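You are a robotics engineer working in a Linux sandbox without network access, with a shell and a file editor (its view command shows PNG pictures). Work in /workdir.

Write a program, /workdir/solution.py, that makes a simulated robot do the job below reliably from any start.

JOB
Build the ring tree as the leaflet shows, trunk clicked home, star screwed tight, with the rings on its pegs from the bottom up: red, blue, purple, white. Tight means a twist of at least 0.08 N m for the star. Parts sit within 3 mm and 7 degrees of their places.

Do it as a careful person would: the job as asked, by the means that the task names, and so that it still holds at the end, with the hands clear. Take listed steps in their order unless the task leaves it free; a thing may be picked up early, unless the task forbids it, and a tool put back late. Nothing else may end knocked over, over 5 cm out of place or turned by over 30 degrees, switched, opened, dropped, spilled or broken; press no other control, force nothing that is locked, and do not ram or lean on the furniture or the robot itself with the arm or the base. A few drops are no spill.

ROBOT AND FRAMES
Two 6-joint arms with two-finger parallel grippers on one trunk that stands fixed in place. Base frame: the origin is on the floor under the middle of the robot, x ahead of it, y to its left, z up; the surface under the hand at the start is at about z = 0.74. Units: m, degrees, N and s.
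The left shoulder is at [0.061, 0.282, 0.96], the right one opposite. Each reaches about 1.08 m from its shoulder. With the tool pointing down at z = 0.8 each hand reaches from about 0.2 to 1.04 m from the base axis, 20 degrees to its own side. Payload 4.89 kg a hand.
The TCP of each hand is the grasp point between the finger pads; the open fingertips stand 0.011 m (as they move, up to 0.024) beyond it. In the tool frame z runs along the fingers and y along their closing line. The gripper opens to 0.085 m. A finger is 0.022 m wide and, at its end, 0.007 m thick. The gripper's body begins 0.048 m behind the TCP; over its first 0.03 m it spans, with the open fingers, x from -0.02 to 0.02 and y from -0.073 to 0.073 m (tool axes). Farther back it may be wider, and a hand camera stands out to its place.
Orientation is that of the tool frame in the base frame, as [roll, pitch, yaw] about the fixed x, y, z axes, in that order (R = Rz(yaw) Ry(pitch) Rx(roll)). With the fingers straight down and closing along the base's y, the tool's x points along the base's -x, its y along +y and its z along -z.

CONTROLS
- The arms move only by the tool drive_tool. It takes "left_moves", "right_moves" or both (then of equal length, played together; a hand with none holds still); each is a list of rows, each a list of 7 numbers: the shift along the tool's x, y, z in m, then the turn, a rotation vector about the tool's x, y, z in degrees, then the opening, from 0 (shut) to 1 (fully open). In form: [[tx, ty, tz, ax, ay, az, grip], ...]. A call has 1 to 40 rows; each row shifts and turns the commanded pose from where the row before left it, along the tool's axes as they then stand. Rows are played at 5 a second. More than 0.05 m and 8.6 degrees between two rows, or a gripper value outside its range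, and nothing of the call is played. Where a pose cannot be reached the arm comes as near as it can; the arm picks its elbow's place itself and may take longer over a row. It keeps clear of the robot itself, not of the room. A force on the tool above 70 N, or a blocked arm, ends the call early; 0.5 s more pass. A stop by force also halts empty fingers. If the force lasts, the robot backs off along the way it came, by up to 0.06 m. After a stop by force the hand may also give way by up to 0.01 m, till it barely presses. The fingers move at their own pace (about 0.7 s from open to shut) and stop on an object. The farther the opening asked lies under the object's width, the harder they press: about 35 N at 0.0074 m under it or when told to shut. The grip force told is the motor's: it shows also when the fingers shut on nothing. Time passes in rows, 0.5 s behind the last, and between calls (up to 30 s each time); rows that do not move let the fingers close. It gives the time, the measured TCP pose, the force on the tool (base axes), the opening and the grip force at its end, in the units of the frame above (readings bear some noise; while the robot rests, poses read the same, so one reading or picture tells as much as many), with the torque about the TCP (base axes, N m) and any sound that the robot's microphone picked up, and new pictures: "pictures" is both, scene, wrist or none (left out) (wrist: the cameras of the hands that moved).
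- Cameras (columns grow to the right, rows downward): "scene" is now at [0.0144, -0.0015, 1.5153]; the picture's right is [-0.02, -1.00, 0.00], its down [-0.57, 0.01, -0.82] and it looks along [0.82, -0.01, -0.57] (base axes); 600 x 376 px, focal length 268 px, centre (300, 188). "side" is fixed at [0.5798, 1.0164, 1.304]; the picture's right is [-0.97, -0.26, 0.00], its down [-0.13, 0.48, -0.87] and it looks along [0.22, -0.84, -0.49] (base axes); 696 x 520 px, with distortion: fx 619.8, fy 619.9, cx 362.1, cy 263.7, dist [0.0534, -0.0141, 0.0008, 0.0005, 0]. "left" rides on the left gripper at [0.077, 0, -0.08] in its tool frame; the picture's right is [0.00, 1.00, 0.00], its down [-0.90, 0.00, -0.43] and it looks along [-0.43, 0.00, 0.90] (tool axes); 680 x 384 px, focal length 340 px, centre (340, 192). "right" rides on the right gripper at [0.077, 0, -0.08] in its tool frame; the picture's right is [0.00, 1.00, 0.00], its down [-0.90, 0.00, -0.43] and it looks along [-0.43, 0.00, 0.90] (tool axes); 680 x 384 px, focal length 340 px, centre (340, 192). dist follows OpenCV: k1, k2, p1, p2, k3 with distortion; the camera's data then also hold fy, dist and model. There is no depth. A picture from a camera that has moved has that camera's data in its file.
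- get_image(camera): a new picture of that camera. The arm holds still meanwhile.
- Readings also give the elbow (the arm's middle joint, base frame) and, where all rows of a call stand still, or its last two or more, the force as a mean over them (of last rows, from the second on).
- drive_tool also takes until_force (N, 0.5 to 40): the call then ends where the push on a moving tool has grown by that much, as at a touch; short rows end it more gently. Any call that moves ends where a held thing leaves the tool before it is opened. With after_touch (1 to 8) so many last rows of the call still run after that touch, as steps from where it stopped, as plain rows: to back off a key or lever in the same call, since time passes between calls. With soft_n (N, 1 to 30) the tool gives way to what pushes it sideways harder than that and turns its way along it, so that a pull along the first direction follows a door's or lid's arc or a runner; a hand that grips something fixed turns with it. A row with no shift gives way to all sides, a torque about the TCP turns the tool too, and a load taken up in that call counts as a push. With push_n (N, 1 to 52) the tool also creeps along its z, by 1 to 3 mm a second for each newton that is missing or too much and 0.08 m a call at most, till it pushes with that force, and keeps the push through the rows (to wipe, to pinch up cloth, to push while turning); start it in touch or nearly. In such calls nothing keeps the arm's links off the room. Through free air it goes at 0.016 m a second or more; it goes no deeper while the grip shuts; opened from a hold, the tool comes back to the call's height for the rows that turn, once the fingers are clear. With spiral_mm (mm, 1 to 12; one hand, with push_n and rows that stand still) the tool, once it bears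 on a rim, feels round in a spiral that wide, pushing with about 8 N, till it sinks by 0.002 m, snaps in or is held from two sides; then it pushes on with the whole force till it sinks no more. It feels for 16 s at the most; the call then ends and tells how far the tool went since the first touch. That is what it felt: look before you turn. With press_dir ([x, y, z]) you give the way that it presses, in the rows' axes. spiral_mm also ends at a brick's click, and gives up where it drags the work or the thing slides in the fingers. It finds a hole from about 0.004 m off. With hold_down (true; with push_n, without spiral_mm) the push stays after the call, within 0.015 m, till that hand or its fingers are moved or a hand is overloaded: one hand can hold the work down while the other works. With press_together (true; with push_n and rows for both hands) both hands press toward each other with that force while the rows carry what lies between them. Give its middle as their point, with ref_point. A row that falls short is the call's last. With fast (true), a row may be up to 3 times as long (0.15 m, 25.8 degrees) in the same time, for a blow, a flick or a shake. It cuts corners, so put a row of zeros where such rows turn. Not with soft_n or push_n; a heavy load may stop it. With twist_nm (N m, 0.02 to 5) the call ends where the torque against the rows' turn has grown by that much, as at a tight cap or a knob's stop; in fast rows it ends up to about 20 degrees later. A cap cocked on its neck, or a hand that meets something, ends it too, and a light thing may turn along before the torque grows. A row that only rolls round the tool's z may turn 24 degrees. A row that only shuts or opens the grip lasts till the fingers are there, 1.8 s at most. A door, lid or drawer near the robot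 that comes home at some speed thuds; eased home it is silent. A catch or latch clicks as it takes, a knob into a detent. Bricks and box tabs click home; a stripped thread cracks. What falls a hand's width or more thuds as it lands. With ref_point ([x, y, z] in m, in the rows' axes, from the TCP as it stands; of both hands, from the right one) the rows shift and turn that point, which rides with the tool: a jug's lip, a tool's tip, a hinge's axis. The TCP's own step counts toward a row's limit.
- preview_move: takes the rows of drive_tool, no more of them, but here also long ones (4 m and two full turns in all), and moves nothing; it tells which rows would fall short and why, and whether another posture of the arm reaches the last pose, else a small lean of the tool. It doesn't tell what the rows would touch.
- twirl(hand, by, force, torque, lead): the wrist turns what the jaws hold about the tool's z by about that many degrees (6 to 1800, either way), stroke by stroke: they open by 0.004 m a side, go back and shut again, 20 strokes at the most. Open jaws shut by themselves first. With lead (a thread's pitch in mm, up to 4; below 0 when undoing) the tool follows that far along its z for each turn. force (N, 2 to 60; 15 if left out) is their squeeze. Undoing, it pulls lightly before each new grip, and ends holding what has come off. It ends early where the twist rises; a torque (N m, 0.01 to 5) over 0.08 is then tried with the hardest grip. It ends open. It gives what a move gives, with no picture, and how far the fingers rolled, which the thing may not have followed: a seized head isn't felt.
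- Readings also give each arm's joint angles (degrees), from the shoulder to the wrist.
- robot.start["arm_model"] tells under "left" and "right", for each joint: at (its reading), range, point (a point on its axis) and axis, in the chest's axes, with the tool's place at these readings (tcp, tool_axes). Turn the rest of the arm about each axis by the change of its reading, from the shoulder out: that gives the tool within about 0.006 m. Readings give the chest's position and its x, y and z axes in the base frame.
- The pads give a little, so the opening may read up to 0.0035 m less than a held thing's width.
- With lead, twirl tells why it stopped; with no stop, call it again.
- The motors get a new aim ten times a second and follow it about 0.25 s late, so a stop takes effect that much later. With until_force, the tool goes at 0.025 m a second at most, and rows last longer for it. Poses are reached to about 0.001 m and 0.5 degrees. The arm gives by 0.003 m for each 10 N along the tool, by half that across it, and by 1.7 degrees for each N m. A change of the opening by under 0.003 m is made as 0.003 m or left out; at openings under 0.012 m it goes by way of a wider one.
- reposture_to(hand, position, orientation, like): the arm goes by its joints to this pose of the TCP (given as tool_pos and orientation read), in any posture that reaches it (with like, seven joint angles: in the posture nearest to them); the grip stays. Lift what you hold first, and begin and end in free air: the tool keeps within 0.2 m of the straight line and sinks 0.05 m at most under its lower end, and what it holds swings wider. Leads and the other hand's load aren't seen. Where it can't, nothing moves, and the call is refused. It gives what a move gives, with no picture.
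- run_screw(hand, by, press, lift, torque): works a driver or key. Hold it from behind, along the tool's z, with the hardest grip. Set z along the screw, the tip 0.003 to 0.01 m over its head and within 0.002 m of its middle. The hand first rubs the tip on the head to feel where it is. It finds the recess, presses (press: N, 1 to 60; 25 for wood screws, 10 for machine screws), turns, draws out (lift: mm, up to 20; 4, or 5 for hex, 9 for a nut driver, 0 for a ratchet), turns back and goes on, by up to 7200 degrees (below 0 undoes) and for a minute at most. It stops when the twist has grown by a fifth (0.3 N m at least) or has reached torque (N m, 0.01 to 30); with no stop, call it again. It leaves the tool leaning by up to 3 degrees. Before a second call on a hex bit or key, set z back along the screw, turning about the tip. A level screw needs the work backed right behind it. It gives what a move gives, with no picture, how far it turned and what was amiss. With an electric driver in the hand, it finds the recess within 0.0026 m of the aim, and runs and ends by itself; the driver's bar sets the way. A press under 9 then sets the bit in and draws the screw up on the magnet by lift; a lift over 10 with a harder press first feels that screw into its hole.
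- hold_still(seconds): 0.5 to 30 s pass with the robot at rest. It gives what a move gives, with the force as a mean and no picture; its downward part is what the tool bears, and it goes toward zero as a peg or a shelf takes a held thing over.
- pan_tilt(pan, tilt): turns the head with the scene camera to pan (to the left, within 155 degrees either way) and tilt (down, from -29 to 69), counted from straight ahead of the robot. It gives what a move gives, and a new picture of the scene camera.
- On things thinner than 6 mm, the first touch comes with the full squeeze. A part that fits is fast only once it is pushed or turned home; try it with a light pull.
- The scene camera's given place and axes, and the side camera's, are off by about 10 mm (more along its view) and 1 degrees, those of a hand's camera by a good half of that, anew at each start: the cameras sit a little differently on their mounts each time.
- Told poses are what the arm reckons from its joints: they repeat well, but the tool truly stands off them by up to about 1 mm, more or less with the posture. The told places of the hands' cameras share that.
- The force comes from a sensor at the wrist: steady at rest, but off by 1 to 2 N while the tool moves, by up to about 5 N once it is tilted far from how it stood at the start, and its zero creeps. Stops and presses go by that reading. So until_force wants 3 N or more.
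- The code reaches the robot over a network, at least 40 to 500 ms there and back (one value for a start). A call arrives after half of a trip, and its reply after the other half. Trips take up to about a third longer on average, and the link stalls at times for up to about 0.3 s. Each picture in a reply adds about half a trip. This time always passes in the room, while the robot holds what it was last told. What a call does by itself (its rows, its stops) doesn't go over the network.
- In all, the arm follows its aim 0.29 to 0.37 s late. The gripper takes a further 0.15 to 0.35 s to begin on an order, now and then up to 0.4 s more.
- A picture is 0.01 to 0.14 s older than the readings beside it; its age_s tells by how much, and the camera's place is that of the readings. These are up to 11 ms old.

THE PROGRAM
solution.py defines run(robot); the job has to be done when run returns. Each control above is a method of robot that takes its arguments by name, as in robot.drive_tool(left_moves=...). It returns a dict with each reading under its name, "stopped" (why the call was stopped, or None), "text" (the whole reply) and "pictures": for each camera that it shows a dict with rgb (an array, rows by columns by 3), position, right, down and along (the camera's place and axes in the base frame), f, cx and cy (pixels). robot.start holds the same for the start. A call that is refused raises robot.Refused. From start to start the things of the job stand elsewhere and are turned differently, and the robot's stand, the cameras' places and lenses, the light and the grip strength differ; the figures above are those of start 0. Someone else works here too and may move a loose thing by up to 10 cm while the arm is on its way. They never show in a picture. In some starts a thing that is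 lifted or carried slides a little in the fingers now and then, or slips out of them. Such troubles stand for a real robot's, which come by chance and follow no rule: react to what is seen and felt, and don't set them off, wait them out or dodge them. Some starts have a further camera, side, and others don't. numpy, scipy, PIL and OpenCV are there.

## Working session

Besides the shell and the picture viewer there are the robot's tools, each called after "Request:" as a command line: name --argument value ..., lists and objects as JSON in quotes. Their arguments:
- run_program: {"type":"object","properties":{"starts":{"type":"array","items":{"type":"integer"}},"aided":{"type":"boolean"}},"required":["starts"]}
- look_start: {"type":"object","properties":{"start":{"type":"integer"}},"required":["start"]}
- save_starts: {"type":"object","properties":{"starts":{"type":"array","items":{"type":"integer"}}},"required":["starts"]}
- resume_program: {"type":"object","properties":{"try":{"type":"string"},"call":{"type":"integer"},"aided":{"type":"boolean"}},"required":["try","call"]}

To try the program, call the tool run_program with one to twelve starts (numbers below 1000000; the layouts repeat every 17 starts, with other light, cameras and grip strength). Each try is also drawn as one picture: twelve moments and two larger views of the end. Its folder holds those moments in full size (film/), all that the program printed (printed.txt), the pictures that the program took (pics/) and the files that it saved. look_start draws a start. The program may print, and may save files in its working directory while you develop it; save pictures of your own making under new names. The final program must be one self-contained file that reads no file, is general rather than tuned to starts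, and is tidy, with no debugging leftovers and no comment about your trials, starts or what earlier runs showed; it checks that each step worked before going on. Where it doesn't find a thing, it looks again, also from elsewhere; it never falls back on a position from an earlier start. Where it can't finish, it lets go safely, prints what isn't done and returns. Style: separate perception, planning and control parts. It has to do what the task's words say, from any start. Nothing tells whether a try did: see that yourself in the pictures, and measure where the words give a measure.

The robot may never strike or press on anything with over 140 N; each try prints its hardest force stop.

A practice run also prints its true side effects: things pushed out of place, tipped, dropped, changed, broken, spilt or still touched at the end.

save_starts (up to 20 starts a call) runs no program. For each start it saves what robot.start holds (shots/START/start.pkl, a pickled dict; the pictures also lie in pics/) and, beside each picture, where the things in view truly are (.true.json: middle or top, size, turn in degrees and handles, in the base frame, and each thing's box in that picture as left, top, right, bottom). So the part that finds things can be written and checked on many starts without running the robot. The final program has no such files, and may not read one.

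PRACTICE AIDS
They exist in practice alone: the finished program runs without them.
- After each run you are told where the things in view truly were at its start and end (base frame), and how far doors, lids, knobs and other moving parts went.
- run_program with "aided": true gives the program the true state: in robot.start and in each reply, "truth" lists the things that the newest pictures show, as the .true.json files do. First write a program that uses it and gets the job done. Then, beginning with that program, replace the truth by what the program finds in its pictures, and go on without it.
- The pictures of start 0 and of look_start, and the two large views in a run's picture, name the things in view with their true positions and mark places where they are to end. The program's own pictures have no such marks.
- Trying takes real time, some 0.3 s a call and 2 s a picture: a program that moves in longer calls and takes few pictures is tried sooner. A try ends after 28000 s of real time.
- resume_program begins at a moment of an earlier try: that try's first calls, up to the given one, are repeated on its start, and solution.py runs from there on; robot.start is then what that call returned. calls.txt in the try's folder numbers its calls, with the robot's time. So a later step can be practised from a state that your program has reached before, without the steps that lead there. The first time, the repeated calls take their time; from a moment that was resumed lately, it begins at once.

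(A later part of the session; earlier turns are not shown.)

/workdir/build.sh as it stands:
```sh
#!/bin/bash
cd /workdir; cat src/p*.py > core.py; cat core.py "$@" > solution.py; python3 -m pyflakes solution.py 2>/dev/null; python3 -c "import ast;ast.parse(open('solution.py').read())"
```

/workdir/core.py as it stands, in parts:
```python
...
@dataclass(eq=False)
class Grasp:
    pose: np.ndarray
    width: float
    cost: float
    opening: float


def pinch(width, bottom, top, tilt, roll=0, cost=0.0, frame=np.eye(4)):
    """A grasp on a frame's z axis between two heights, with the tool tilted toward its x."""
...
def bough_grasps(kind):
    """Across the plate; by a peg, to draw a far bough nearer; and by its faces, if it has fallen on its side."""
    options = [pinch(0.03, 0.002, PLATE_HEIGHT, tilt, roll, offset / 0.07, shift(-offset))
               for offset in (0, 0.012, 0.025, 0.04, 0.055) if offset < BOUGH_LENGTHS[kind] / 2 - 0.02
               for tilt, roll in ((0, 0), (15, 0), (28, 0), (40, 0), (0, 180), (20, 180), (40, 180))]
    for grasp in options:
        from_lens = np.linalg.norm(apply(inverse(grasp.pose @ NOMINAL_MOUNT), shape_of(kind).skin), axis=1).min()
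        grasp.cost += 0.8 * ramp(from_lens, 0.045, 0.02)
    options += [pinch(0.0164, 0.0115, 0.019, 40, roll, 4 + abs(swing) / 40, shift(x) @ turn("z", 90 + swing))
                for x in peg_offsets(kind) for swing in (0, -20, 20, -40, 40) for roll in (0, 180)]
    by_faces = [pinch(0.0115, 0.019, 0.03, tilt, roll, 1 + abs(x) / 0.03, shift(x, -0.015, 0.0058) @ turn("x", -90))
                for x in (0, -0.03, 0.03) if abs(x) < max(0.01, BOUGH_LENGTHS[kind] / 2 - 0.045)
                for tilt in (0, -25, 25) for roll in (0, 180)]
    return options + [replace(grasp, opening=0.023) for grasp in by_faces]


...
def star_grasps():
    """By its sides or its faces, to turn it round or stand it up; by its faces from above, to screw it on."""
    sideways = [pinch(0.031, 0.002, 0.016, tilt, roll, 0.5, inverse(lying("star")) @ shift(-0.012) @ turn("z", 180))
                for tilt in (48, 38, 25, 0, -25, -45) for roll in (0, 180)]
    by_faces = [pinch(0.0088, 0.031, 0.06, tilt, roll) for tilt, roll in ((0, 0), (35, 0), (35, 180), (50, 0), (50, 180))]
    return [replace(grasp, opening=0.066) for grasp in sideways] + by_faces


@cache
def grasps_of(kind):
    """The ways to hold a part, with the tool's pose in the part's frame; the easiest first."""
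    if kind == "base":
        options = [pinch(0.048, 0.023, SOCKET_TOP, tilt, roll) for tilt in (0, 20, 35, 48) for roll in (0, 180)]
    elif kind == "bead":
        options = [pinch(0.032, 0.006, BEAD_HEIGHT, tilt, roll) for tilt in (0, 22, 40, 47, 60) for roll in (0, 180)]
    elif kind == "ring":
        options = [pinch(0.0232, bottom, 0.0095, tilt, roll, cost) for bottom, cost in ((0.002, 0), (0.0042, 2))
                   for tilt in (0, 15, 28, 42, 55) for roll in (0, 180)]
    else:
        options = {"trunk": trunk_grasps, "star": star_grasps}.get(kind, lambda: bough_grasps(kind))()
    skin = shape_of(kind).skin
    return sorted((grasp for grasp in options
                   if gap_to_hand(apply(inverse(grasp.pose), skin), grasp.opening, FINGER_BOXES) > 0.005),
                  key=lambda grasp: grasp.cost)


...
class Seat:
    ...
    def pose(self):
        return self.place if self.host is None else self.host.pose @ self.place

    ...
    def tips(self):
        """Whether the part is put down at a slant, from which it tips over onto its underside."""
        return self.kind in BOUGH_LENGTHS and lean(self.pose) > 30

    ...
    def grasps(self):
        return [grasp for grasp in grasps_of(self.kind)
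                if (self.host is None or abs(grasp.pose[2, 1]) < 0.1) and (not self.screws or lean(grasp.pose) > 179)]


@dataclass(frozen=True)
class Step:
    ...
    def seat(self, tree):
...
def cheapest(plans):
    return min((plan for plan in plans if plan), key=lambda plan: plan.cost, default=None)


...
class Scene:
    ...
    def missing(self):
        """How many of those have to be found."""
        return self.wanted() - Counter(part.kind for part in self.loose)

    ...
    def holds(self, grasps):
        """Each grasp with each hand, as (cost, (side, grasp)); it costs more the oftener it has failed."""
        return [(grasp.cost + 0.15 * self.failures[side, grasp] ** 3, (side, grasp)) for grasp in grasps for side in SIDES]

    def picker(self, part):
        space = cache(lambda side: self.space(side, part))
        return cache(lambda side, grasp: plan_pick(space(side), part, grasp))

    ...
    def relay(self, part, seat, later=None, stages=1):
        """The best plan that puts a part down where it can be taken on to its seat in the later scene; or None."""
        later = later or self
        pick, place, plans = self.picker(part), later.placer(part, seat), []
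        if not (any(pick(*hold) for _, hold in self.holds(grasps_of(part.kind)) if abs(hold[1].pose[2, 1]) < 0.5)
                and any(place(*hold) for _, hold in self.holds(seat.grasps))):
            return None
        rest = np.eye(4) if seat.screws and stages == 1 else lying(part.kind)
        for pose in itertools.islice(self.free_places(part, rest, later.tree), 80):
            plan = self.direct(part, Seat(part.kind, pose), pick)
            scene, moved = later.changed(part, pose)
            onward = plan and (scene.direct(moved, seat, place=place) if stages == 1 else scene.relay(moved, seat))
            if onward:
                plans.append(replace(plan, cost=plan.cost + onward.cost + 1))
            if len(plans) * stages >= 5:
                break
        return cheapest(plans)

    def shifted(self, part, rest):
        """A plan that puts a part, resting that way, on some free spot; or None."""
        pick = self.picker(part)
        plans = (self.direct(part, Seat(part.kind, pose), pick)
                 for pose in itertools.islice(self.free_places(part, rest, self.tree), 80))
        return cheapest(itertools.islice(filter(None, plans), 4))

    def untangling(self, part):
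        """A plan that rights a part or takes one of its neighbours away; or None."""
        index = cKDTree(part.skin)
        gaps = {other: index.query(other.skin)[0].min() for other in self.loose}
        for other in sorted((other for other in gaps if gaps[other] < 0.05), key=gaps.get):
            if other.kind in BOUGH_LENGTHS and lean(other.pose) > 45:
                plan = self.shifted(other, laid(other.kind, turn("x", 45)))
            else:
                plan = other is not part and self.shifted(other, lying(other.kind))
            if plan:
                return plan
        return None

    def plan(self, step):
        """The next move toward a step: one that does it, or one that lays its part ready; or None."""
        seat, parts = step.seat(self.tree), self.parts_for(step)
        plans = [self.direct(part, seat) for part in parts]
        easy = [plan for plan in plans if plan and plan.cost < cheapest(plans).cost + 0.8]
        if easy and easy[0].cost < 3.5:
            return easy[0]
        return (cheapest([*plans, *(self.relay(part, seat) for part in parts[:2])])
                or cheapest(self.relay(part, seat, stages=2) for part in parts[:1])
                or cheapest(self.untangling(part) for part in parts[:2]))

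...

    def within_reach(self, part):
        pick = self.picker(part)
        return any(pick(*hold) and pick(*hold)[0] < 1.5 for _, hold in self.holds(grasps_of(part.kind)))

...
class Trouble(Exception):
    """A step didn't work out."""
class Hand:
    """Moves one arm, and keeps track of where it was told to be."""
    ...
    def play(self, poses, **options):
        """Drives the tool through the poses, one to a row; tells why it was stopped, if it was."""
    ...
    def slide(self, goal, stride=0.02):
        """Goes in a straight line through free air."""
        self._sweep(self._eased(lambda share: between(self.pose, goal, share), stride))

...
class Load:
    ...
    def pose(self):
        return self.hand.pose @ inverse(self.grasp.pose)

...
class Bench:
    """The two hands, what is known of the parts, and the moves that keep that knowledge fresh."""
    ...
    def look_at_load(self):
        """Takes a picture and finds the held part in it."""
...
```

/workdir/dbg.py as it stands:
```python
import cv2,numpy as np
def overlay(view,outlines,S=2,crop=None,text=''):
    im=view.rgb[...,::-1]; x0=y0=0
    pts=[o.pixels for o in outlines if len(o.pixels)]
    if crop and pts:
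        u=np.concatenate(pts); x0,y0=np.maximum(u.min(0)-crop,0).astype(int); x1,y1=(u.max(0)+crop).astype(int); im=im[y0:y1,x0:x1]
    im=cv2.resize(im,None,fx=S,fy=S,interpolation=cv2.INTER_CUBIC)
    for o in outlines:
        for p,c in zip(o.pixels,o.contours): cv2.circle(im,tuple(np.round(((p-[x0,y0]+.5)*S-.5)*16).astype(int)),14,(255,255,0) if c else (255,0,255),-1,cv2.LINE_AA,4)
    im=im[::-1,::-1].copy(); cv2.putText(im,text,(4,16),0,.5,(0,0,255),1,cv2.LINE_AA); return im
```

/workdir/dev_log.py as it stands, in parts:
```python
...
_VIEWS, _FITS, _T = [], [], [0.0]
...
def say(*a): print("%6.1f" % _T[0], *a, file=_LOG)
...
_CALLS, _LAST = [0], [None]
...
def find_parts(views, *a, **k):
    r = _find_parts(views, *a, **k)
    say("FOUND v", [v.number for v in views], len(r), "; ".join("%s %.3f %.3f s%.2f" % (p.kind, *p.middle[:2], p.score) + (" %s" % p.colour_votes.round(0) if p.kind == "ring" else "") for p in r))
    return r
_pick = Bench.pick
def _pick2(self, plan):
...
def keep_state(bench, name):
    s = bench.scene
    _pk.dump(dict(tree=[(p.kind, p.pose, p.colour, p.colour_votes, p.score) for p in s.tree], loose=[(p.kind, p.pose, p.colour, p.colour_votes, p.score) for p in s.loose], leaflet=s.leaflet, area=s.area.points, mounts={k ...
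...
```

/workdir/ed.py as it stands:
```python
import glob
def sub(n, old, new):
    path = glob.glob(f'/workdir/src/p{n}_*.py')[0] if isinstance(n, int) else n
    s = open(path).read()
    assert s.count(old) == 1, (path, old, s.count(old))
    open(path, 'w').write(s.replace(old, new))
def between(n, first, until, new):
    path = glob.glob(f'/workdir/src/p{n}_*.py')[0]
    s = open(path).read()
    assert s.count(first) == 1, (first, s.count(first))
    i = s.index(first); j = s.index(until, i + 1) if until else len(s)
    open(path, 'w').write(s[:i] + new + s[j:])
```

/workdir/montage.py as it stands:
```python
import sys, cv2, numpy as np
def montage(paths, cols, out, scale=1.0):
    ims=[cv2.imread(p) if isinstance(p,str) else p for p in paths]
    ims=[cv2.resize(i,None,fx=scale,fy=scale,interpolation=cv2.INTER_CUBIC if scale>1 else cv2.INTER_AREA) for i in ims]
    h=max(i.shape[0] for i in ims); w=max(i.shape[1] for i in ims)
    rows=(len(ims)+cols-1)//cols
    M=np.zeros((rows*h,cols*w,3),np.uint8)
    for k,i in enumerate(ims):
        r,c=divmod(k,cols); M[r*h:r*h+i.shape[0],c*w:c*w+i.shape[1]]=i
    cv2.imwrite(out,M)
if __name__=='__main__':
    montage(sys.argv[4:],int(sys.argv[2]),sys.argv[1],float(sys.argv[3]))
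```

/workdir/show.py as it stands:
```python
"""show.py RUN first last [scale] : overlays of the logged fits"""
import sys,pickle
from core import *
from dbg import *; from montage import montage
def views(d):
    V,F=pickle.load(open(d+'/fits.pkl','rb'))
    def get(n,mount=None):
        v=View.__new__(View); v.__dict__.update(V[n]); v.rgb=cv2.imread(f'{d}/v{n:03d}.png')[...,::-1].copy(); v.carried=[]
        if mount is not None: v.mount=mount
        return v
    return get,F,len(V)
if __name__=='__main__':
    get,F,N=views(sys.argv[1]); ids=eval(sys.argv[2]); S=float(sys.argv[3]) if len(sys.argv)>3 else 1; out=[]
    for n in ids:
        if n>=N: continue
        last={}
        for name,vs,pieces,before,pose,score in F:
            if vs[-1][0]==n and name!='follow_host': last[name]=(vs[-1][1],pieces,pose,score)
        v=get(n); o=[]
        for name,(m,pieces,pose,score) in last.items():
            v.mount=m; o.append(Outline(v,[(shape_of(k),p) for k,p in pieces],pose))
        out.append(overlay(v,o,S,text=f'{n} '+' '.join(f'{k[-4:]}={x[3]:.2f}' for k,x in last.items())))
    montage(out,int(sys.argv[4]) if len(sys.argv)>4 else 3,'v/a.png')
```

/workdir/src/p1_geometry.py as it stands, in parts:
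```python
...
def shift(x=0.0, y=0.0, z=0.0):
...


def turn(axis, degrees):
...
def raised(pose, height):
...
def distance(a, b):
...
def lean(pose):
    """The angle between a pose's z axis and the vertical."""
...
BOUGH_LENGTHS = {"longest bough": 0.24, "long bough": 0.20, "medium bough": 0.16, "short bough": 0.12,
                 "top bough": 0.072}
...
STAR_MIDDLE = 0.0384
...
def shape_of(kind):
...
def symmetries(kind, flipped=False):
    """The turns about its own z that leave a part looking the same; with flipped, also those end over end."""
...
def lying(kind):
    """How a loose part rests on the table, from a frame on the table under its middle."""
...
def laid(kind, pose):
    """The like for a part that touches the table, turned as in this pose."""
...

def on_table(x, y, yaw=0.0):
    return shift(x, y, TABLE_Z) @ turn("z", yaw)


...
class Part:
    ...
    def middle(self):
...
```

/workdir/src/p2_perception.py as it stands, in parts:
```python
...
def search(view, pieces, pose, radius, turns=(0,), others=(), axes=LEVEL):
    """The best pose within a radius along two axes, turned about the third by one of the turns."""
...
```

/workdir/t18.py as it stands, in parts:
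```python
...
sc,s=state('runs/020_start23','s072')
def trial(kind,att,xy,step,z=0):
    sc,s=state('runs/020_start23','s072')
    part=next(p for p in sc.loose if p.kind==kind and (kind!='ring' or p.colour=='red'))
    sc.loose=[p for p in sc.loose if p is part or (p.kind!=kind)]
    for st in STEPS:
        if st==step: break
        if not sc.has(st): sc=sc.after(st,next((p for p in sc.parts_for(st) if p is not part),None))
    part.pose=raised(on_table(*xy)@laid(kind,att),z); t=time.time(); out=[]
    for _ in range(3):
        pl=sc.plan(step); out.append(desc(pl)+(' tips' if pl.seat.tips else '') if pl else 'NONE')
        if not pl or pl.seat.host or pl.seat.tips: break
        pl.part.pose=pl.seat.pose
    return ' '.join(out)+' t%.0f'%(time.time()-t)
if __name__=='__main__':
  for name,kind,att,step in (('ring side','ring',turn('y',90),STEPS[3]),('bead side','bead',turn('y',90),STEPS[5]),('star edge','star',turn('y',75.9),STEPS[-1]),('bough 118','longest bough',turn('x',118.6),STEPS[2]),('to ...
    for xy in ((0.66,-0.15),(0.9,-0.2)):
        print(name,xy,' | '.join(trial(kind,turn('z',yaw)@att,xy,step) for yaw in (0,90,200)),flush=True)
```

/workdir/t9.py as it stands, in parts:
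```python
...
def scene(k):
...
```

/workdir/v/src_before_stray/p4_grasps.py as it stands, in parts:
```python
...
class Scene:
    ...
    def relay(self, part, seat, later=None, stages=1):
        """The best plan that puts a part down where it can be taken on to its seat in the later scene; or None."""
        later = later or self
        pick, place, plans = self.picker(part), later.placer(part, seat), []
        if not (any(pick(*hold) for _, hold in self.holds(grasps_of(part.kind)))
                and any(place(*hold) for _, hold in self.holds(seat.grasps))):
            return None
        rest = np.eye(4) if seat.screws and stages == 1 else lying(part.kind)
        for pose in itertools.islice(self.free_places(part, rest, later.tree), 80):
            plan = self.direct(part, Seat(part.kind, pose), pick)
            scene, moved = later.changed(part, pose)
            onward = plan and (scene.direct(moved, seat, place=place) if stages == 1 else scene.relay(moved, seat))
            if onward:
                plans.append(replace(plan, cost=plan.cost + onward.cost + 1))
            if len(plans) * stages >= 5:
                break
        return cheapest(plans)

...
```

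```bash
cd /workdir && cat > e.py <<'E'
from ed import *
sub(4, '''class Grasp:
    pose: np.ndarray
    width: float
    cost: float
    opening: float
''', '''class Grasp:
    """A way to hold a part; one that isn't final serves only to put it down on the table again."""
    pose: np.ndarray
    width: float
    cost: float
    opening: float
    final: bool = True
''')
sub(4, '[replace(grasp, opening=0.023) for grasp in by_faces]', '[replace(grasp, opening=0.023, final=False) for grasp in by_faces]')
between(4, '    by_faces = [pinch(0.0088', '@cache\ndef grasps_of', '''    by_faces = [pinch(0.0088, 0.031, 0.06, tilt, roll) for tilt in (35, 50) for roll in (0, 180)]
    on_edge = [pinch(0.0088, 0.001, 0.02, tilt, roll, 1, shift(z=STAR_MIDDLE - 0.004) @ turn("y", -76))
               for tilt in (0, -25) for roll in (0, 180)]
    return ([pinch(0.0088, 0.031, 0.06, 0)] + [replace(grasp, opening=0.066, final=False) for grasp in sideways]
            + [replace(grasp, final=False) for grasp in by_faces + on_edge])


def wheel_grasps(kind):
    """For a bead or ring that stands on its rim: across it, or by its faces."""
    radius, _, height = shape_of(kind).high
    frame = shift(-radius, 0, height / 2) @ turn("y", 90)
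    options = [pinch(2 * radius, radius - 0.003, radius + 0.004, 0, roll, 1.5, frame) for roll in (0, 180)]
    options += [pinch(height, 2 * radius - 0.008, 2 * radius, tilt, roll, 2, frame @ turn("z", 90))
                for tilt in (0, 25) for roll in (0, 180)]
    return [replace(grasp, opening=grasp.width + 0.012, final=False) for grasp in options]


''')
sub(4, '''for tilt in (0, 22, 40, 47, 60) for roll in (0, 180)]
''', '''for tilt in (0, 22, 40, 47, 60) for roll in (0, 180)]
        options += wheel_grasps(kind)
''')
sub(4, '''for tilt in (0, 15, 28, 42, 55) for roll in (0, 180)]
''', '''for tilt in (0, 15, 28, 42, 55) for roll in (0, 180)] + wheel_grasps(kind)
''')
between(4, '        return [grasp for grasp in grasps_of(self.kind)\n', '@dataclass(frozen', '''        return [grasp for grasp in grasps_of(self.kind) if grasp.final or self.host is None]


''')
sub(4, 'return self.kind in BOUGH_LENGTHS and lean(self.pose) > 30', 'return toppled(self.kind, self.pose)')
sub(1, 'def on_table(', '''def toppled(kind, pose):
    """Whether a part that should lie on its underside is far from doing so."""
    return kind not in ("trunk", "star") and min(lean(pose @ twin) for twin in symmetries(kind, flipped=True)) > 35


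def on_table(''')
sub(4, '''            if other.kind in BOUGH_LENGTHS and lean(other.pose) > 45:
                plan = self.shifted(other, laid(other.kind, turn("x", 45)))
''', '''            if toppled(other.kind, other.pose):
                plan = self.shifted(other, laid(other.kind, turn("x", 52 if other.kind == "ring" else 43)))
''')
sub(4, '''        if not (any(pick(*hold) for _, hold in self.holds(grasps_of(part.kind)) if abs(hold[1].pose[2, 1]) < 0.5)
''', '''        if not (any(pick(*hold) for _, hold in self.holds(grasps_of(part.kind)))
''')
sub(4, '''        rest = np.eye(4) if seat.screws and stages == 1 else lying(part.kind)
''', '''        rest = laid(part.kind, part.pose) if stages > 1 else np.eye(4) if seat.screws else lying(part.kind)
''')
sub(4, '''                or cheapest(self.relay(part, seat, stages=2) for part in parts[:1])
''', '''                or cheapest(self.relay(part, seat, stages=2) for part in parts[:1] if not toppled(part.kind, part.pose))
''')
sub(4, '''    def within_reach(self, part):
        pick = self.picker(part)
        return any(pick(*hold) and pick(*hold)[0] < 1.5''', '''    def within_reach(self, part):
        pick = self.picker(part)
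        return any(pick(*hold) and pick(*hold)[0] < 1.5''')
sub('t18.py', '((0.66,-0.15),(0.9,-0.2))', '((0.66,-0.15),(0.9,-0.3),(0.93,0.12))')
sub('t18.py', 'if p is part or (p.kind!=kind)]', 'if p is part or (p.kind!=kind and np.linalg.norm(p.middle[:2]-xy)>(.15 if "longest" in kind else .06)) or "bough" in p.kind and p.kind!=kind]')
E
python3 e.py && ./build.sh dev_log.py; (python3 t18.py 0 > v/t18a.txt 2>&1 &); timeout 550 python3 t18.py 1; sleep 25; cat v/t18a.txt
```

```text
bead side (0.66, -0.15) bead:r40/0.8 t0 | bead:r40/0.8 t0 | bead:r47/0.8 t0
bead side (0.9, -0.3) bead:r47/2.7>[ 0.7  -0.15] bead:r40/0.7 t1 | bead:r47/1.3 t0 | bead:r90/1.6>[ 0.7  -0.14] tips t3
bead side (0.93, 0.12) bead:r47/2.2 t0 | bead:r90/3.5>[ 0.69 -0.03] tips t3 | bead:r47/2.7>[ 0.7  -0.15] bead:r40/0.7 t1
bough 118 (0.66, -0.15) bead:r0/0.0>[ 0.76 -0.06] NONE t6 | NONE t4 | bead:r0/0.0>[ 0.7  -0.05] NONE t9
bough 118 (0.9, -0.3) NONE t1 | NONE t1 | NONE t2
bough 118 (0.93, 0.12) NONE t2 | ring:r15/0.3>[ 0.76 -0.12] NONE t1 | NONE t1
ring side (0.66, -0.15) ring:r90/1.6>[ 0.7  -0.15] tips t9 | ring:r90/1.7>[ 0.7  -0.15] tips t7 | ring:r90/1.6>[ 0.7  -0.15] tips t8
ring side (0.9, -0.3) ring:r90/1.6>[ 0.7  -0.22] tips t3 | ring:r90/1.8>[ 0.7  -0.22] tips t3 | ring:r90/1.6>[ 0.7  -0.22] tips t3
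ring side (0.93, 0.12) NONE t2 | ring:r90/3.5>[ 0.69 -0.15] tips t3 | ring:l90/2.5>[ 0.69 -0.15] tips t5
star edge (0.66, -0.15) star:r35/1.7>[ 0.7  -0.15] star:l0/0.1 t0 | star:r35/1.8>[ 0.7  -0.15] star:l0/0.1 t0 | star:r35/1.9>[ 0.7  -0.15] star:l0/0.1 t0
star edge (0.9, -0.3) star:r76/3.7>[ 0.68 -0.23] star:r35/1.7>[ 0.7  -0.17] star:l0/0.1 t2 | star:r50/2.1>[ 0.7  -0.17] star:l0/0.1 t1 | star:r51/3.3>[ 0.7  -0.21] star:l0/0.6 t0
star edge (0.93, 0.12) NONE t0 | NONE t0 | star:r35/1.9>[ 0.7  -0.03] star:l0/0.0 t0
top 90 (0.66, -0.15) NONE t2 | NONE t2 | NONE t2
top 90 (0.9, -0.3) NONE t1 | NONE t1 | NONE t1
```

```bash
cd /workdir && cat > e.py <<'E'
from ed import *
sub(4, '''                plan = self.shifted(other, laid(other.kind, turn("x", 52 if other.kind == "ring" else 43)))
''', '''                slanted = (raised(laid(other.kind, turn("x", slant)), 0.003) for slant in (40, 45, 52))
                plan = next(filter(None, (self.shifted(other, rest) for rest in slanted)), None)
''')
E
python3 e.py && ./build.sh dev_log.py; sed -i 's/\[int(sys.argv\[1\])::2\]/[int(sys.argv[1]):int(sys.argv[1])+1]/; s/.tips. if pl.seat.tips/" tips%.0f"%lean(pl.seat.pose) if pl.seat.tips/; s/(. tips. if/(" tips%.0f"%lean(pl.seat.pose) if/' t18.py; (python3 t18.py 3 > v/t18a.txt 2>&1 &); timeout 550 python3 t18.py 4; sleep 15; cat v/t18a.txt; grep -n "tips" t18.py | head -2
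```

```text
  File "/workdir/t18.py", line 14
    pl=sc.plan(step); out.append(desc(pl)+('" tips%.0f"%lean(pl.seat.pose) if pl.seat.tips else '') if pl else 'NONE')
                                                                                                                    ^
SyntaxError: unterminated string literal (detected at line 14)
14:        pl=sc.plan(step); out.append(desc(pl)+('" tips%.0f"%lean(pl.seat.pose) if pl.seat.tips else '') if pl else 'NONE')
15:        if not pl or pl.seat.host or pl.seat.tips: break  File "/workdir/t18.py", line 14
    pl=sc.plan(step); out.append(desc(pl)+('" tips%.0f"%lean(pl.seat.pose) if pl.seat.tips else '') if pl else 'NONE')
                                                                                                                    ^
SyntaxError: unterminated string literal (detected at line 14)
```

```bash
cd /workdir && sed -i "s/('\" tips/(\" tips/" t18.py; (python3 t18.py 3 > v/t18a.txt 2>&1 &); timeout 550 python3 t18.py 4; sleep 15; cat v/t18a.txt
```

```text
top 90 (0.66, -0.15) top b:r90/1.1>[ 0.7  -0.15] tips45 t3 | top b:r90/1.2>[ 0.7  -0.15] tips45 t4 | top b:r90/1.1>[ 0.7  -0.15] tips45 t4
top 90 (0.9, -0.3) top b:r90/1.1>[ 0.71 -0.22] tips45 t2 | top b:r90/1.2>[ 0.71 -0.22] tips45 t2 | top b:r90/1.1>[ 0.71 -0.22] tips45 t2
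top 90 (0.93, 0.12) NONE t1 | NONE t1 | NONE t1
bough 118 (0.66, -0.15) longe:r90/2.5>[ 0.7  -0.16] tips45 t5 | longe:r90/2.6>[ 0.7  -0.16] tips45 t7 | longe:l90/2.7>[ 0.7  -0.16] tips45 t6
bough 118 (0.9, -0.3) NONE t2 | NONE t2 | longe:r90/2.8>[ 0.61 -0.09] tips45 t4
```

```bash
cd /workdir && cat > dev_drop.py <<'E'


# ---- drop test: lets go of parts on their way, to practise the recovery
_RNG, _BENCH, _DROPPED = np.random.default_rng(int(_time.time())), [None], Counter()
_binit = Bench.__init__
def _binit2(self, robot): _binit(self, robot); _BENCH[0] = self
Bench.__init__ = _binit2
_sweep = Hand._sweep
def _sweep2(self, poses):
    load = _BENCH[0].load
    key = load and (load.part.name, len(_BENCH[0].scene.tree))
    if load and load.hand is self and distance(poses[0], poses[-1]) > 0.1 and not _DROPPED[key] and load.part.kind != "base":
        _DROPPED[key] += 1
        if _RNG.random() < (0.4 if load.part.kind in ("ring", "bead") else 0.8):
            k = max(1, int(len(poses) * _RNG.uniform(0.1, 0.75)))
            self.play(poses[:k]); self.opening = load.grasp.opening; self.play(poses[k:k + 4])
            say("DROP", load.part.name, self.pose[:3, 3].round(3))
            raise Trouble("dropped for practice")
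    return _sweep(self, poses)
Hand._sweep = _sweep2
E
cat > dev_stud.py <<'E'


_lower = Bench.lower
def _lower2(self, seat, turned):
    if seat.host and seat.kind in BOUGH_LENGTHS:
        self.load.hand.slide(raised(seat.pose @ turned @ self.load.grasp.pose, seat.entry - 0.0095), 0.005)
        v = self.look_at_load(); say("STUD", seat.kind, v.number)
    return _lower(self, seat, turned)
Bench.lower = _lower2
E
cat > e.py <<'E'
from ed import *
sub('dev_log.py', '''_pick = Bench.pick''', '''_identify = identify
def identify(views, close, kinds, cloud, others):
    r = _identify(views, close, kinds, cloud, others)
    T = [t for v in close for t in v.truth or [] if r and r.kind.split()[-1] in t['name']]
    t = min(T, key=lambda t: np.linalg.norm(r.middle - t['centre']), default=None)
    say("HUNT", kinds, "at", cloud.mean(axis=0).round(3), "v", [v.number for v in close], r and (r.kind, r.middle.round(3), "lean %.0f" % lean(r.pose)), t and ("err", ((r.middle - t['centre']) * 1000).round(), t['tilt']))
    return r
_fit_stray = fit_stray
def fit_stray(views, kind, cloud, others):
    fit = _fit_stray(views, kind, cloud, others)
    say("   stray", kind, "sc %.2f sn %.2f share %.2f" % (fit.score, fit.snug, fit.share))
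    for v in views: _FITS.append(("stray", [(v.number, v.mount)], [(kind, np.eye(4))], fit.pose, fit.pose, fit.score))
    return fit
_survey = Bench.survey
def _survey2(self):
    keep_state(self, "s%03d" % _CALLS[0]); say("SURVEY call", _CALLS[0], "doubted", [p.name for p in self.doubted]); _survey(self); say("SURVEYED missing", dict(self.scene.missing()))
Bench.survey = _survey2
_pick = Bench.pick''')
sub('dev_log.py', '''    say("FOUND v"''', '''    if r: say("FOUND v"''')
E
python3 e.py; ./build.sh dev_log.py dev_drop.py dev_stud.py; (python3 t9.py 0 > v/t9a.txt 2>&1 &) ; python3 t9.py 9; sleep 10; cat v/t9a.txt
```

```text
9 [0.658 0.219] [0.658 0.219] t 4
   15 t5 trunk:r45/0.7 . longe:l40/4.7 . . . . . . . . . . . . . . . . star:l99/4.4>[ 0.74 -0.1 ] star:r61/2.7>[ 0.71 -0.09] star:l0/0.1
0 [0.78  0.179] [0.78  0.179] t 4
   24 PRE star:l144/5.6>[ 0.79 -0.16] t11 trunk:r45/0.6 . . . . . long :l0/2.5>[0.74 0.47] . . ring:l28/1.4 . . . . . . . . . . star:r61/2.7>[ 0.71 -0.13] star:l0/0.1
```

Request:
run_program --starts '[35,37,39]' --aided true

```text
start 35: the program ran to its end; ended at 3887 s after 1674 calls; force stops 0; side effects: rt bead0 on the floor; picture: runs/021_start35/film.png
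truly, at the start (base frame, m): tree base middle [0.764, 0.247, 0.765], turned 28.0 degrees; wooden bead middle [0.631, -0.054, 0.753], turned 154.0 degrees; longest bough middle [0.919, 0.395, 0.757], turned 77.0 degrees; red ring middle [0.881, 0.032, 0.745], turned -42.0 degrees; red ring middle [0.737, -0.129, 0.745], turned 146.0 degrees; wooden bead middle [0.905, 0.23, 0.753], turned -74.0 degrees; long bough middle [0.719, 0.548, 0.757], turned -9.0 degrees; blue ring middle [0.63, -0.171, 0.745], turned 123.0 degrees; blue ring middle [0.716, 0.044, 0.745], turned 167.0 degrees; wooden bead middle [0.942, 0.004, 0.753], turned 174.0 degrees; medium bough middle [0.553, 0.351, 0.757], turned -101.0 degrees; purple ring middle [0.747, -0.005, 0.745], turned 109.0 degrees; purple ring middle [0.749, -0.061, 0.745], turned -1.0 degrees; wooden bead middle [0.632, 0.106, 0.753], turned 52.0 degrees; short bough middle [0.726, 0.433, 0.757], turned 64.0 degrees; white ring middle [0.563, 0.228, 0.745], turned -35.0 degrees
truly, at the end (base frame, m): tree base middle [0.764, 0.247, 0.765], turned 28.0 degrees; wooden bead middle [0.334, 0.128, 0.015], turned -2.0 degrees; longest bough middle [0.764, 0.247, 0.833], turned 117.0 degrees; red ring middle [0.718, 0.334, 0.833], turned -175.0 degrees; red ring middle [0.81, 0.159, 0.833], turned 133.0 degrees; wooden bead middle [0.763, 0.246, 0.803], turned -34.0 degrees; long bough middle [0.764, 0.247, 0.871], turned -152.0 degrees; blue ring middle [0.833, 0.284, 0.871], turned 150.0 degrees; blue ring middle [0.696, 0.211, 0.871], turned -92.0 degrees; wooden bead middle [0.764, 0.247, 0.841], turned 163.0 degrees; medium bough middle [0.764, 0.247, 0.909], turned 117.0 degrees; purple ring middle [0.684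, 0.226, 0.751], turned -61.0 degrees; purple ring middle [0.79, 0.197, 0.909], turned 2.0 degrees; wooden bead middle [0.712, 0.019, 0.755], turned 79.0 degrees; short bough middle [0.726, 0.434, 0.757], turned 62.0 degrees; white ring middle [0.563, 0.228, 0.745], turned -35.0 degrees
Stopped because no purple ring was found within reach. Not done: purple ring on the medium bough; bead on the trunk; short bough on the trunk; white ring on the short bough; white ring on the short bough; bead on the trunk; top bough on the trunk; star on the trunk

start 37: the program ran to its end; ended at 3598 s after 1631 calls; force stops 0; side effects: none; picture: runs/021_start37/film.png
truly, at the start (base frame, m): tree base middle [0.848, 0.237, 0.765], turned 137.0 degrees; wooden bead middle [0.715, 0.023, 0.753], turned -99.0 degrees; longest bough middle [0.63, 0.535, 0.757], turned 35.0 degrees; red ring middle [0.94, 0.02, 0.745], turned -104.0 degrees; red ring middle [0.697, 0.141, 0.745], turned -33.0 degrees; wooden bead middle [0.649, -0.155, 0.753], turned -52.0 degrees; long bough middle [0.793, 0.456, 0.757], turned -95.0 degrees; blue ring middle [0.81, -0.008, 0.745], turned -134.0 degrees; blue ring middle [0.917, 0.093, 0.745], turned 143.0 degrees; wooden bead middle [0.52, 0.127, 0.753], turned -24.0 degrees; medium bough middle [0.636, 0.312, 0.757], turned 104.0 degrees; purple ring middle [0.76, -0.07, 0.745], turned 60.0 degrees; purple ring middle [0.816, 0.102, 0.745], turned 122.0 degrees; wooden bead middle [0.793, 0.046, 0.753], turned -139.0 degrees; short bough middle [0.906, 0.552, 0.757], turned -60.0 degrees; white ring middle [0.708, 0.188, 0.745], turned 151.0 degrees
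truly, at the end (base frame, m): tree base middle [0.848, 0.237, 0.765], turned 137.0 degrees; wooden bead middle [0.73, 0.041, 0.753], turned -87.0 degrees; longest bough middle [0.772, 0.462, 0.768], turned 32.0 degrees; red ring middle [0.94, 0.02, 0.745], turned -104.0 degrees; red ring middle [0.697, 0.141, 0.745], turned -33.0 degrees; wooden bead middle [0.649, -0.155, 0.753], turned -52.0 degrees; long bough middle [0.794, 0.456, 0.757], turned -95.0 degrees; blue ring middle [0.81, -0.008, 0.745], turned -134.0 degrees; blue ring middle [0.917, 0.093, 0.745], turned 143.0 degrees; wooden bead middle [0.52, 0.127, 0.753], turned -24.0 degrees; medium bough middle [0.636, 0.312, 0.757], turned 104.0 degrees; purple ring middle [0.76, -0.07, 0.745], turned 60.0 degrees; purple ring middle [0.816, 0.102, 0.745], turned 122.0 degrees; wooden bead middle [0.847, 0.238, 0.803], turned -119.0 degrees; short bough middle [0.906, 0.552, 0.757], turned -60.0 degrees; white ring middle [0.708, 0.188, 0.745], turned 151.0 degrees
Stopped because no longest bough was found within reach. Not done: longest bough on the trunk; red ring on the longest bough; red ring on the longest bough; bead on the trunk; long bough on the trunk; blue ring on the long bough; blue ring on the long bough; bead on the trunk; medium bough on the trunk; purple ring on the medium bough; purple ring on the medium bough; bead on the trunk; short bough on the trunk; white ring on the short bough; white ring on the short bough; bead on the trunk; top bough on the trunk; star on the trunk

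start 39: the program ran to its end; ended at 3550 s after 1477 calls; force stops 0; side effects: none; picture: runs/021_start39/film.png
truly, at the start (base frame, m): tree base middle [0.762, 0.246, 0.765], turned 111.0 degrees; wooden bead middle [0.801, 0.017, 0.753], turned 103.0 degrees; longest bough middle [0.693, 0.511, 0.757], turned -89.0 degrees; red ring middle [0.66, 0.118, 0.745], turned 84.0 degrees; red ring middle [0.629, 0.178, 0.745], turned 27.0 degrees; wooden bead middle [0.572, 0.187, 0.753], turned 130.0 degrees; long bough middle [0.945, 0.408, 0.757], turned -101.0 degrees; blue ring middle [0.626, -0.234, 0.745], turned -93.0 degrees; blue ring middle [0.932, 0.133, 0.745], turned 26.0 degrees; wooden bead middle [0.613, -0.014, 0.753], turned 167.0 degrees; medium bough middle [0.599, 0.341, 0.757], turned -118.0 degrees; purple ring middle [0.827, -0.069, 0.745], turned -92.0 degrees; purple ring middle [0.617, 0.035, 0.745], turned 127.0 degrees; wooden bead middle [0.729, 0.068, 0.753], turned -142.0 degrees; short bough middle [0.747, 0.461, 0.757], turned -86.0 degrees; white ring middle [0.851, -0.019, 0.745], turned 111.0 degrees
truly, at the end (base frame, m): tree base middle [0.762, 0.246, 0.765], turned 111.0 degrees; wooden bead middle [0.762, 0.246, 0.841], turned 108.0 degrees; longest bough middle [0.762, 0.245, 0.833], turned 111.0 degrees; red ring middle [0.796, 0.155, 0.833], turned 90.0 degrees; red ring middle [0.729, 0.336, 0.833], turned 60.0 degrees; wooden bead middle [0.608, 0.235, 0.755], turned 89.0 degrees; long bough middle [0.763, 0.246, 0.871], turned -159.0 degrees; blue ring middle [0.69, 0.219, 0.871], turned -55.0 degrees; blue ring middle [0.835, 0.273, 0.871], turned -105.0 degrees; wooden bead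 middle [0.762, 0.246, 0.917], turned 55.0 degrees; medium bough middle [0.763, 0.246, 0.909], turned 110.0 degrees; purple ring middle [0.783, 0.191, 0.909], turned -116.0 degrees; purple ring middle [0.743, 0.299, 0.909], turned 118.0 degrees; wooden bead middle [0.762, 0.245, 0.803], turned -127.0 degrees; short bough middle [0.762, 0.246, 0.947], turned -159.0 degrees; white ring middle [0.984, 0.29, 0.745], turned 115.0 degrees
Stopped because no white ring was found within reach. Not done: white ring on the short bough; bead on the trunk; top bough on the trunk; star on the trunk
```

```bash
cd /workdir; cat > hunts.py <<'E'
import sys,re
for run in sys.argv[1:]:
    print('==',run); last=''; stray=''; none=0; line=''
    for l in open(f'runs/{run}/log.txt'):
        t=l.split()[0].split('.')[0]; s=re.sub(r'\s+',' ',l[7:]).replace('array(','').replace(')','').replace('[ ','[').strip()
        if s.startswith('stray'): stray=' '.join(s.split()[-5::2][:2])
        elif s.startswith('DROP'): print(line); line=f'{t} {s[:-14]}{s.split()[-1]}:'
        elif s.startswith('HUNT'):
            m=re.search(r"v \[(\d+).*?\] (.*)",s); r=m[2] if m else 'noview'
            if r.startswith('None'): line+=' x'
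            else: line+=f" v{m and m[1]} "+re.sub(r"['(,]|err |np.float64","",r).replace('. ',' ')+' '+stray
        elif s.startswith('TROUBLE') and 'practice' not in s:
            line+=' !'+s[8:][-20:]
            if 'within reach' in s: none+=1
            if none==3: break
        elif s.startswith('PICK'):
            m=re.search(r'(\w)\w+ tilt (\d+) cam (\w).*to (\S+)',s); line+=f' >{m[1]}{m[2]}{m[3]}'+('T' if m[4][0]=='[' else '')
    print(line)
E
python3 hunts.py 021_start35 021_start37 021_start39 | cut -c1-330
```

```text
== 021_start35
 >l45l >l40l >l15l
213 DROP longest bough [0.860.977]: x x v46 longest bough [0.911 0.369 0.756] lean 0 err [1 -1 -1.] 0 0.86 0.79 >l28l >l28l
386 DROP red ring [0.710.983]: !ng isn't on its seat x x >l0l >l0l >l40l
560 DROP bead [0.700.987]: v100 bead [0.712 0.018 0.755] lean 90 err [-0 -1 0.] 90 0.73 0.56 >r40l ! between the fingers v113 bead [0.914 0.091 0.752] lean 0 err [0 -1 -1.] 0 0.83 0.62 >r47l >l28l
777 DROP long bough [0.751.002]: v131 long bough [0.777 0.393 0.756] lean 0 err [0 -1 -1.] 0 0.88 0.81 >l40h >l0l >l0l >l40l
958 DROP bead [0.751.071]: !ad isn't on its seat >r40l >l0l
1093 DROP medium bough [0.721.069]: !gh isn't on its seat v186 medium bough [0.648 0.272 0.756] lean 0 err [1 -1 -1.] 0 0.86 0.79 >l28l >l0l
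1228 DROP purple ring [0.791.003]: !ng isn't on its seat x v215 ring [0.684 0.225 0.752] lean 91 err [0 -1 1.] 90 0.48 0.60 >l0l !s found within reach x v249 ring [0.684 0.225 0.752] lean 91 err [0 -1 1.] 90 0.48 0.58 !s found within reach x v266 ring [0.684 0.225 0.752] lean 91 err [0 -1 1.] 90 0.50 0.59 x !s found within reach
== 021_start37
 >l45l
99 DROP trunk [0.720.873]: v22 trunk [0.694 0.035 0.746] lean 90 None 0.48 0.31 v25 bead [0.728 0.042 0.753] lean 0 err [-2 1 -0.] 0 0.79 0.59 v28 ring [0.578 0.17  0.745] lean 0 err [-119 29 -0.] 0 0.70 0.58 >r68l ! trunk won't line up v53 trunk [0.663 -0.069 0.748] lean 90 None 0.77 0.74 v56 ring [0.578 0.17  0.745] lean 0 err
442 DROP longest bough [0.760.974]: x x x x x !s found within reach x x x x x x !s found within reach x x x x x x !s found within reach
== 021_start39
 >l45l >r40l >l28l
227 DROP longest bough [0.71.032]: v35 longest bough [0.662 0.463 0.751] lean 115 err [1 1 -0.] 119 0.60 0.50 x v41 short bough [0.761 0.46  0.757] lean 0 err [0 1 -0.] 0 0.76 0.62 >l90lT x x x >l28l >l0l
539 DROP red ring [0.720.926]: >l0l >r40l
637 DROP bead [0.640.989]: v102 bead [0.608 0.236 0.755] lean 90 err [0 1 0.] 90 0.72 0.61 >l40l >l40l
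764 DROP long bough [0.801.086]: x x v129 long bough [0.881 0.316 0.767] lean 8 err [0 1 0.] 7 0.87 0.66 >l0lT >l28l >l0l >l42l >r40l
1043 DROP bead [0.751.068]: !ad isn't on its seat v165 bead [0.635 -0.231 0.756] lean 90 err [1 1 1.] 90 0.91 0.70 >l40l >l0l
1184 DROP medium bough [0.731.068]: !gh isn't on its seat x v190 medium bough [0.76  0.382 0.755] lean 89 err [1 1 0.] 90 0.76 0.60 x >l90lT x x x x >l15l >l0l
1500 DROP purple ring [0.781.002]: !ng isn't on its seat v246 ring [0.781 0.162 0.745] lean 0 None 0.58 0.54 >l15l >r55h >r90hT v271 bead [0.701 -0.212 0.753] lean 0 err [1 1 0.] 180 0.81 0.64 >r40l >l0l
1839 DROP short bough [0.781.006]: v289 short bough [0.779 0.364 0.757] lean 0 err [1 0 -0.] 0 0.82 0.66 >l40lT >l0l >l15l !w can; nothing moved v311 ring [0.891 0.104 0.745] lean 0 err [0 0 -0.] 180 0.72 0.40 >l0l >r28l
2113 DROP white ring [0.751.024]: x x !s found within reach x !s found within reach x x !s found within reach
```

```bash
cd /workdir && grep -A75 "DROP longest" runs/021_start37/log.txt | grep -E "HUNT|stray|SURVEY" | head -14 | cut -c1-170; grep -A60 "DROP white" runs/021_start39/log.txt | grep -E "HUNT|stray|SURVEY" | head -8 | cut -c1-170; grep -A60 "DROP longest" runs/021_start35/log.txt | grep -E "HUNT|stray|SURVEY" | head -8 | cut -c1-170
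```

```text
 443.1 SURVEY call 190 doubted ['longest bough']
 484.4    stray longest bough sc 0.05 sn 0.04 share 0.94
 484.4 HUNT ['longest bough'] at [0.831 0.5   0.767] v [82, 83, 84] None None
 498.6    stray longest bough sc 0.27 sn 0.21 share 0.85
 498.6 HUNT ['longest bough'] at [0.723 0.434 0.755] v [85, 86, 87] None None
 565.3    stray longest bough sc 0.04 sn 0.04 share 0.92
 565.3 HUNT ['longest bough'] at [0.833 0.5   0.763] v [99, 100, 101] None None
 580.4    stray longest bough sc 0.10 sn 0.09 share 0.73
 580.4 HUNT ['longest bough'] at [0.725 0.435 0.755] v [102, 103, 104] None None
 605.9    stray longest bough sc 0.07 sn 0.05 share 1.00
 605.9 HUNT ['longest bough'] at [0.769 0.255 0.859] v [108, 109, 110] None None
 605.9 SURVEYED missing {'longest bough': 1}
 605.9 SURVEY call 268 doubted []
 656.8    stray longest bough sc 0.33 sn 0.18 share 1.00
2114.7 SURVEY call 846 doubted ['white ring']
2163.4    stray ring sc 0.23 sn 0.33 share 1.00
2163.4 HUNT ['ring'] at [ 0.491 -0.163  0.749] v [329, 330, 331] None None
2178.1    stray ring sc 0.10 sn 0.18 share 1.00
2178.1 HUNT ['ring'] at [ 0.451 -0.013  0.748] v [332, 333, 334] None None
2195.2 SURVEYED missing {}
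2195.2 SURVEY call 883 doubted ['white ring']
2247.2    stray ring sc -0.03 sn 0.16 share 1.00
 214.9 SURVEY call 82 doubted ['longest bough']
 261.0    stray longest bough sc 0.22 sn 0.15 share 1.00
 261.0 HUNT ['longest bough'] at [0.899 0.365 0.758] v [37, 38, 39] None None
 275.3    stray longest bough sc 0.34 sn 0.27 share 1.00
 275.3 HUNT ['longest bough'] at [0.877 0.415 0.796] v [40, 41, 42] None None
 303.7    stray longest bough sc 0.86 sn 0.79 share 1.00
 303.7 HUNT ['longest bough'] at [0.893 0.336 0.764] v [46, 47, 48] ('longest bough', array([0.911, 0.369, 0.756]), 'lean 0') ('err', array([ 1., -1., -1.]), 0)
 303.7 SURVEYED missing {}
```

```bash
cd /workdir && python3 show.py runs/021_start35 "[37,38,39]" 0.7 3 && cp v/a.png v/b.png && python3 show.py runs/021_start37 "[85,86,87]" 0.7 3 && python3 -c "
from montage import montage; import cv2; montage([cv2.imread('v/b.png'),cv2.imread('v/a.png')],1,'v/a.png')"
```

```text
(no output)
```

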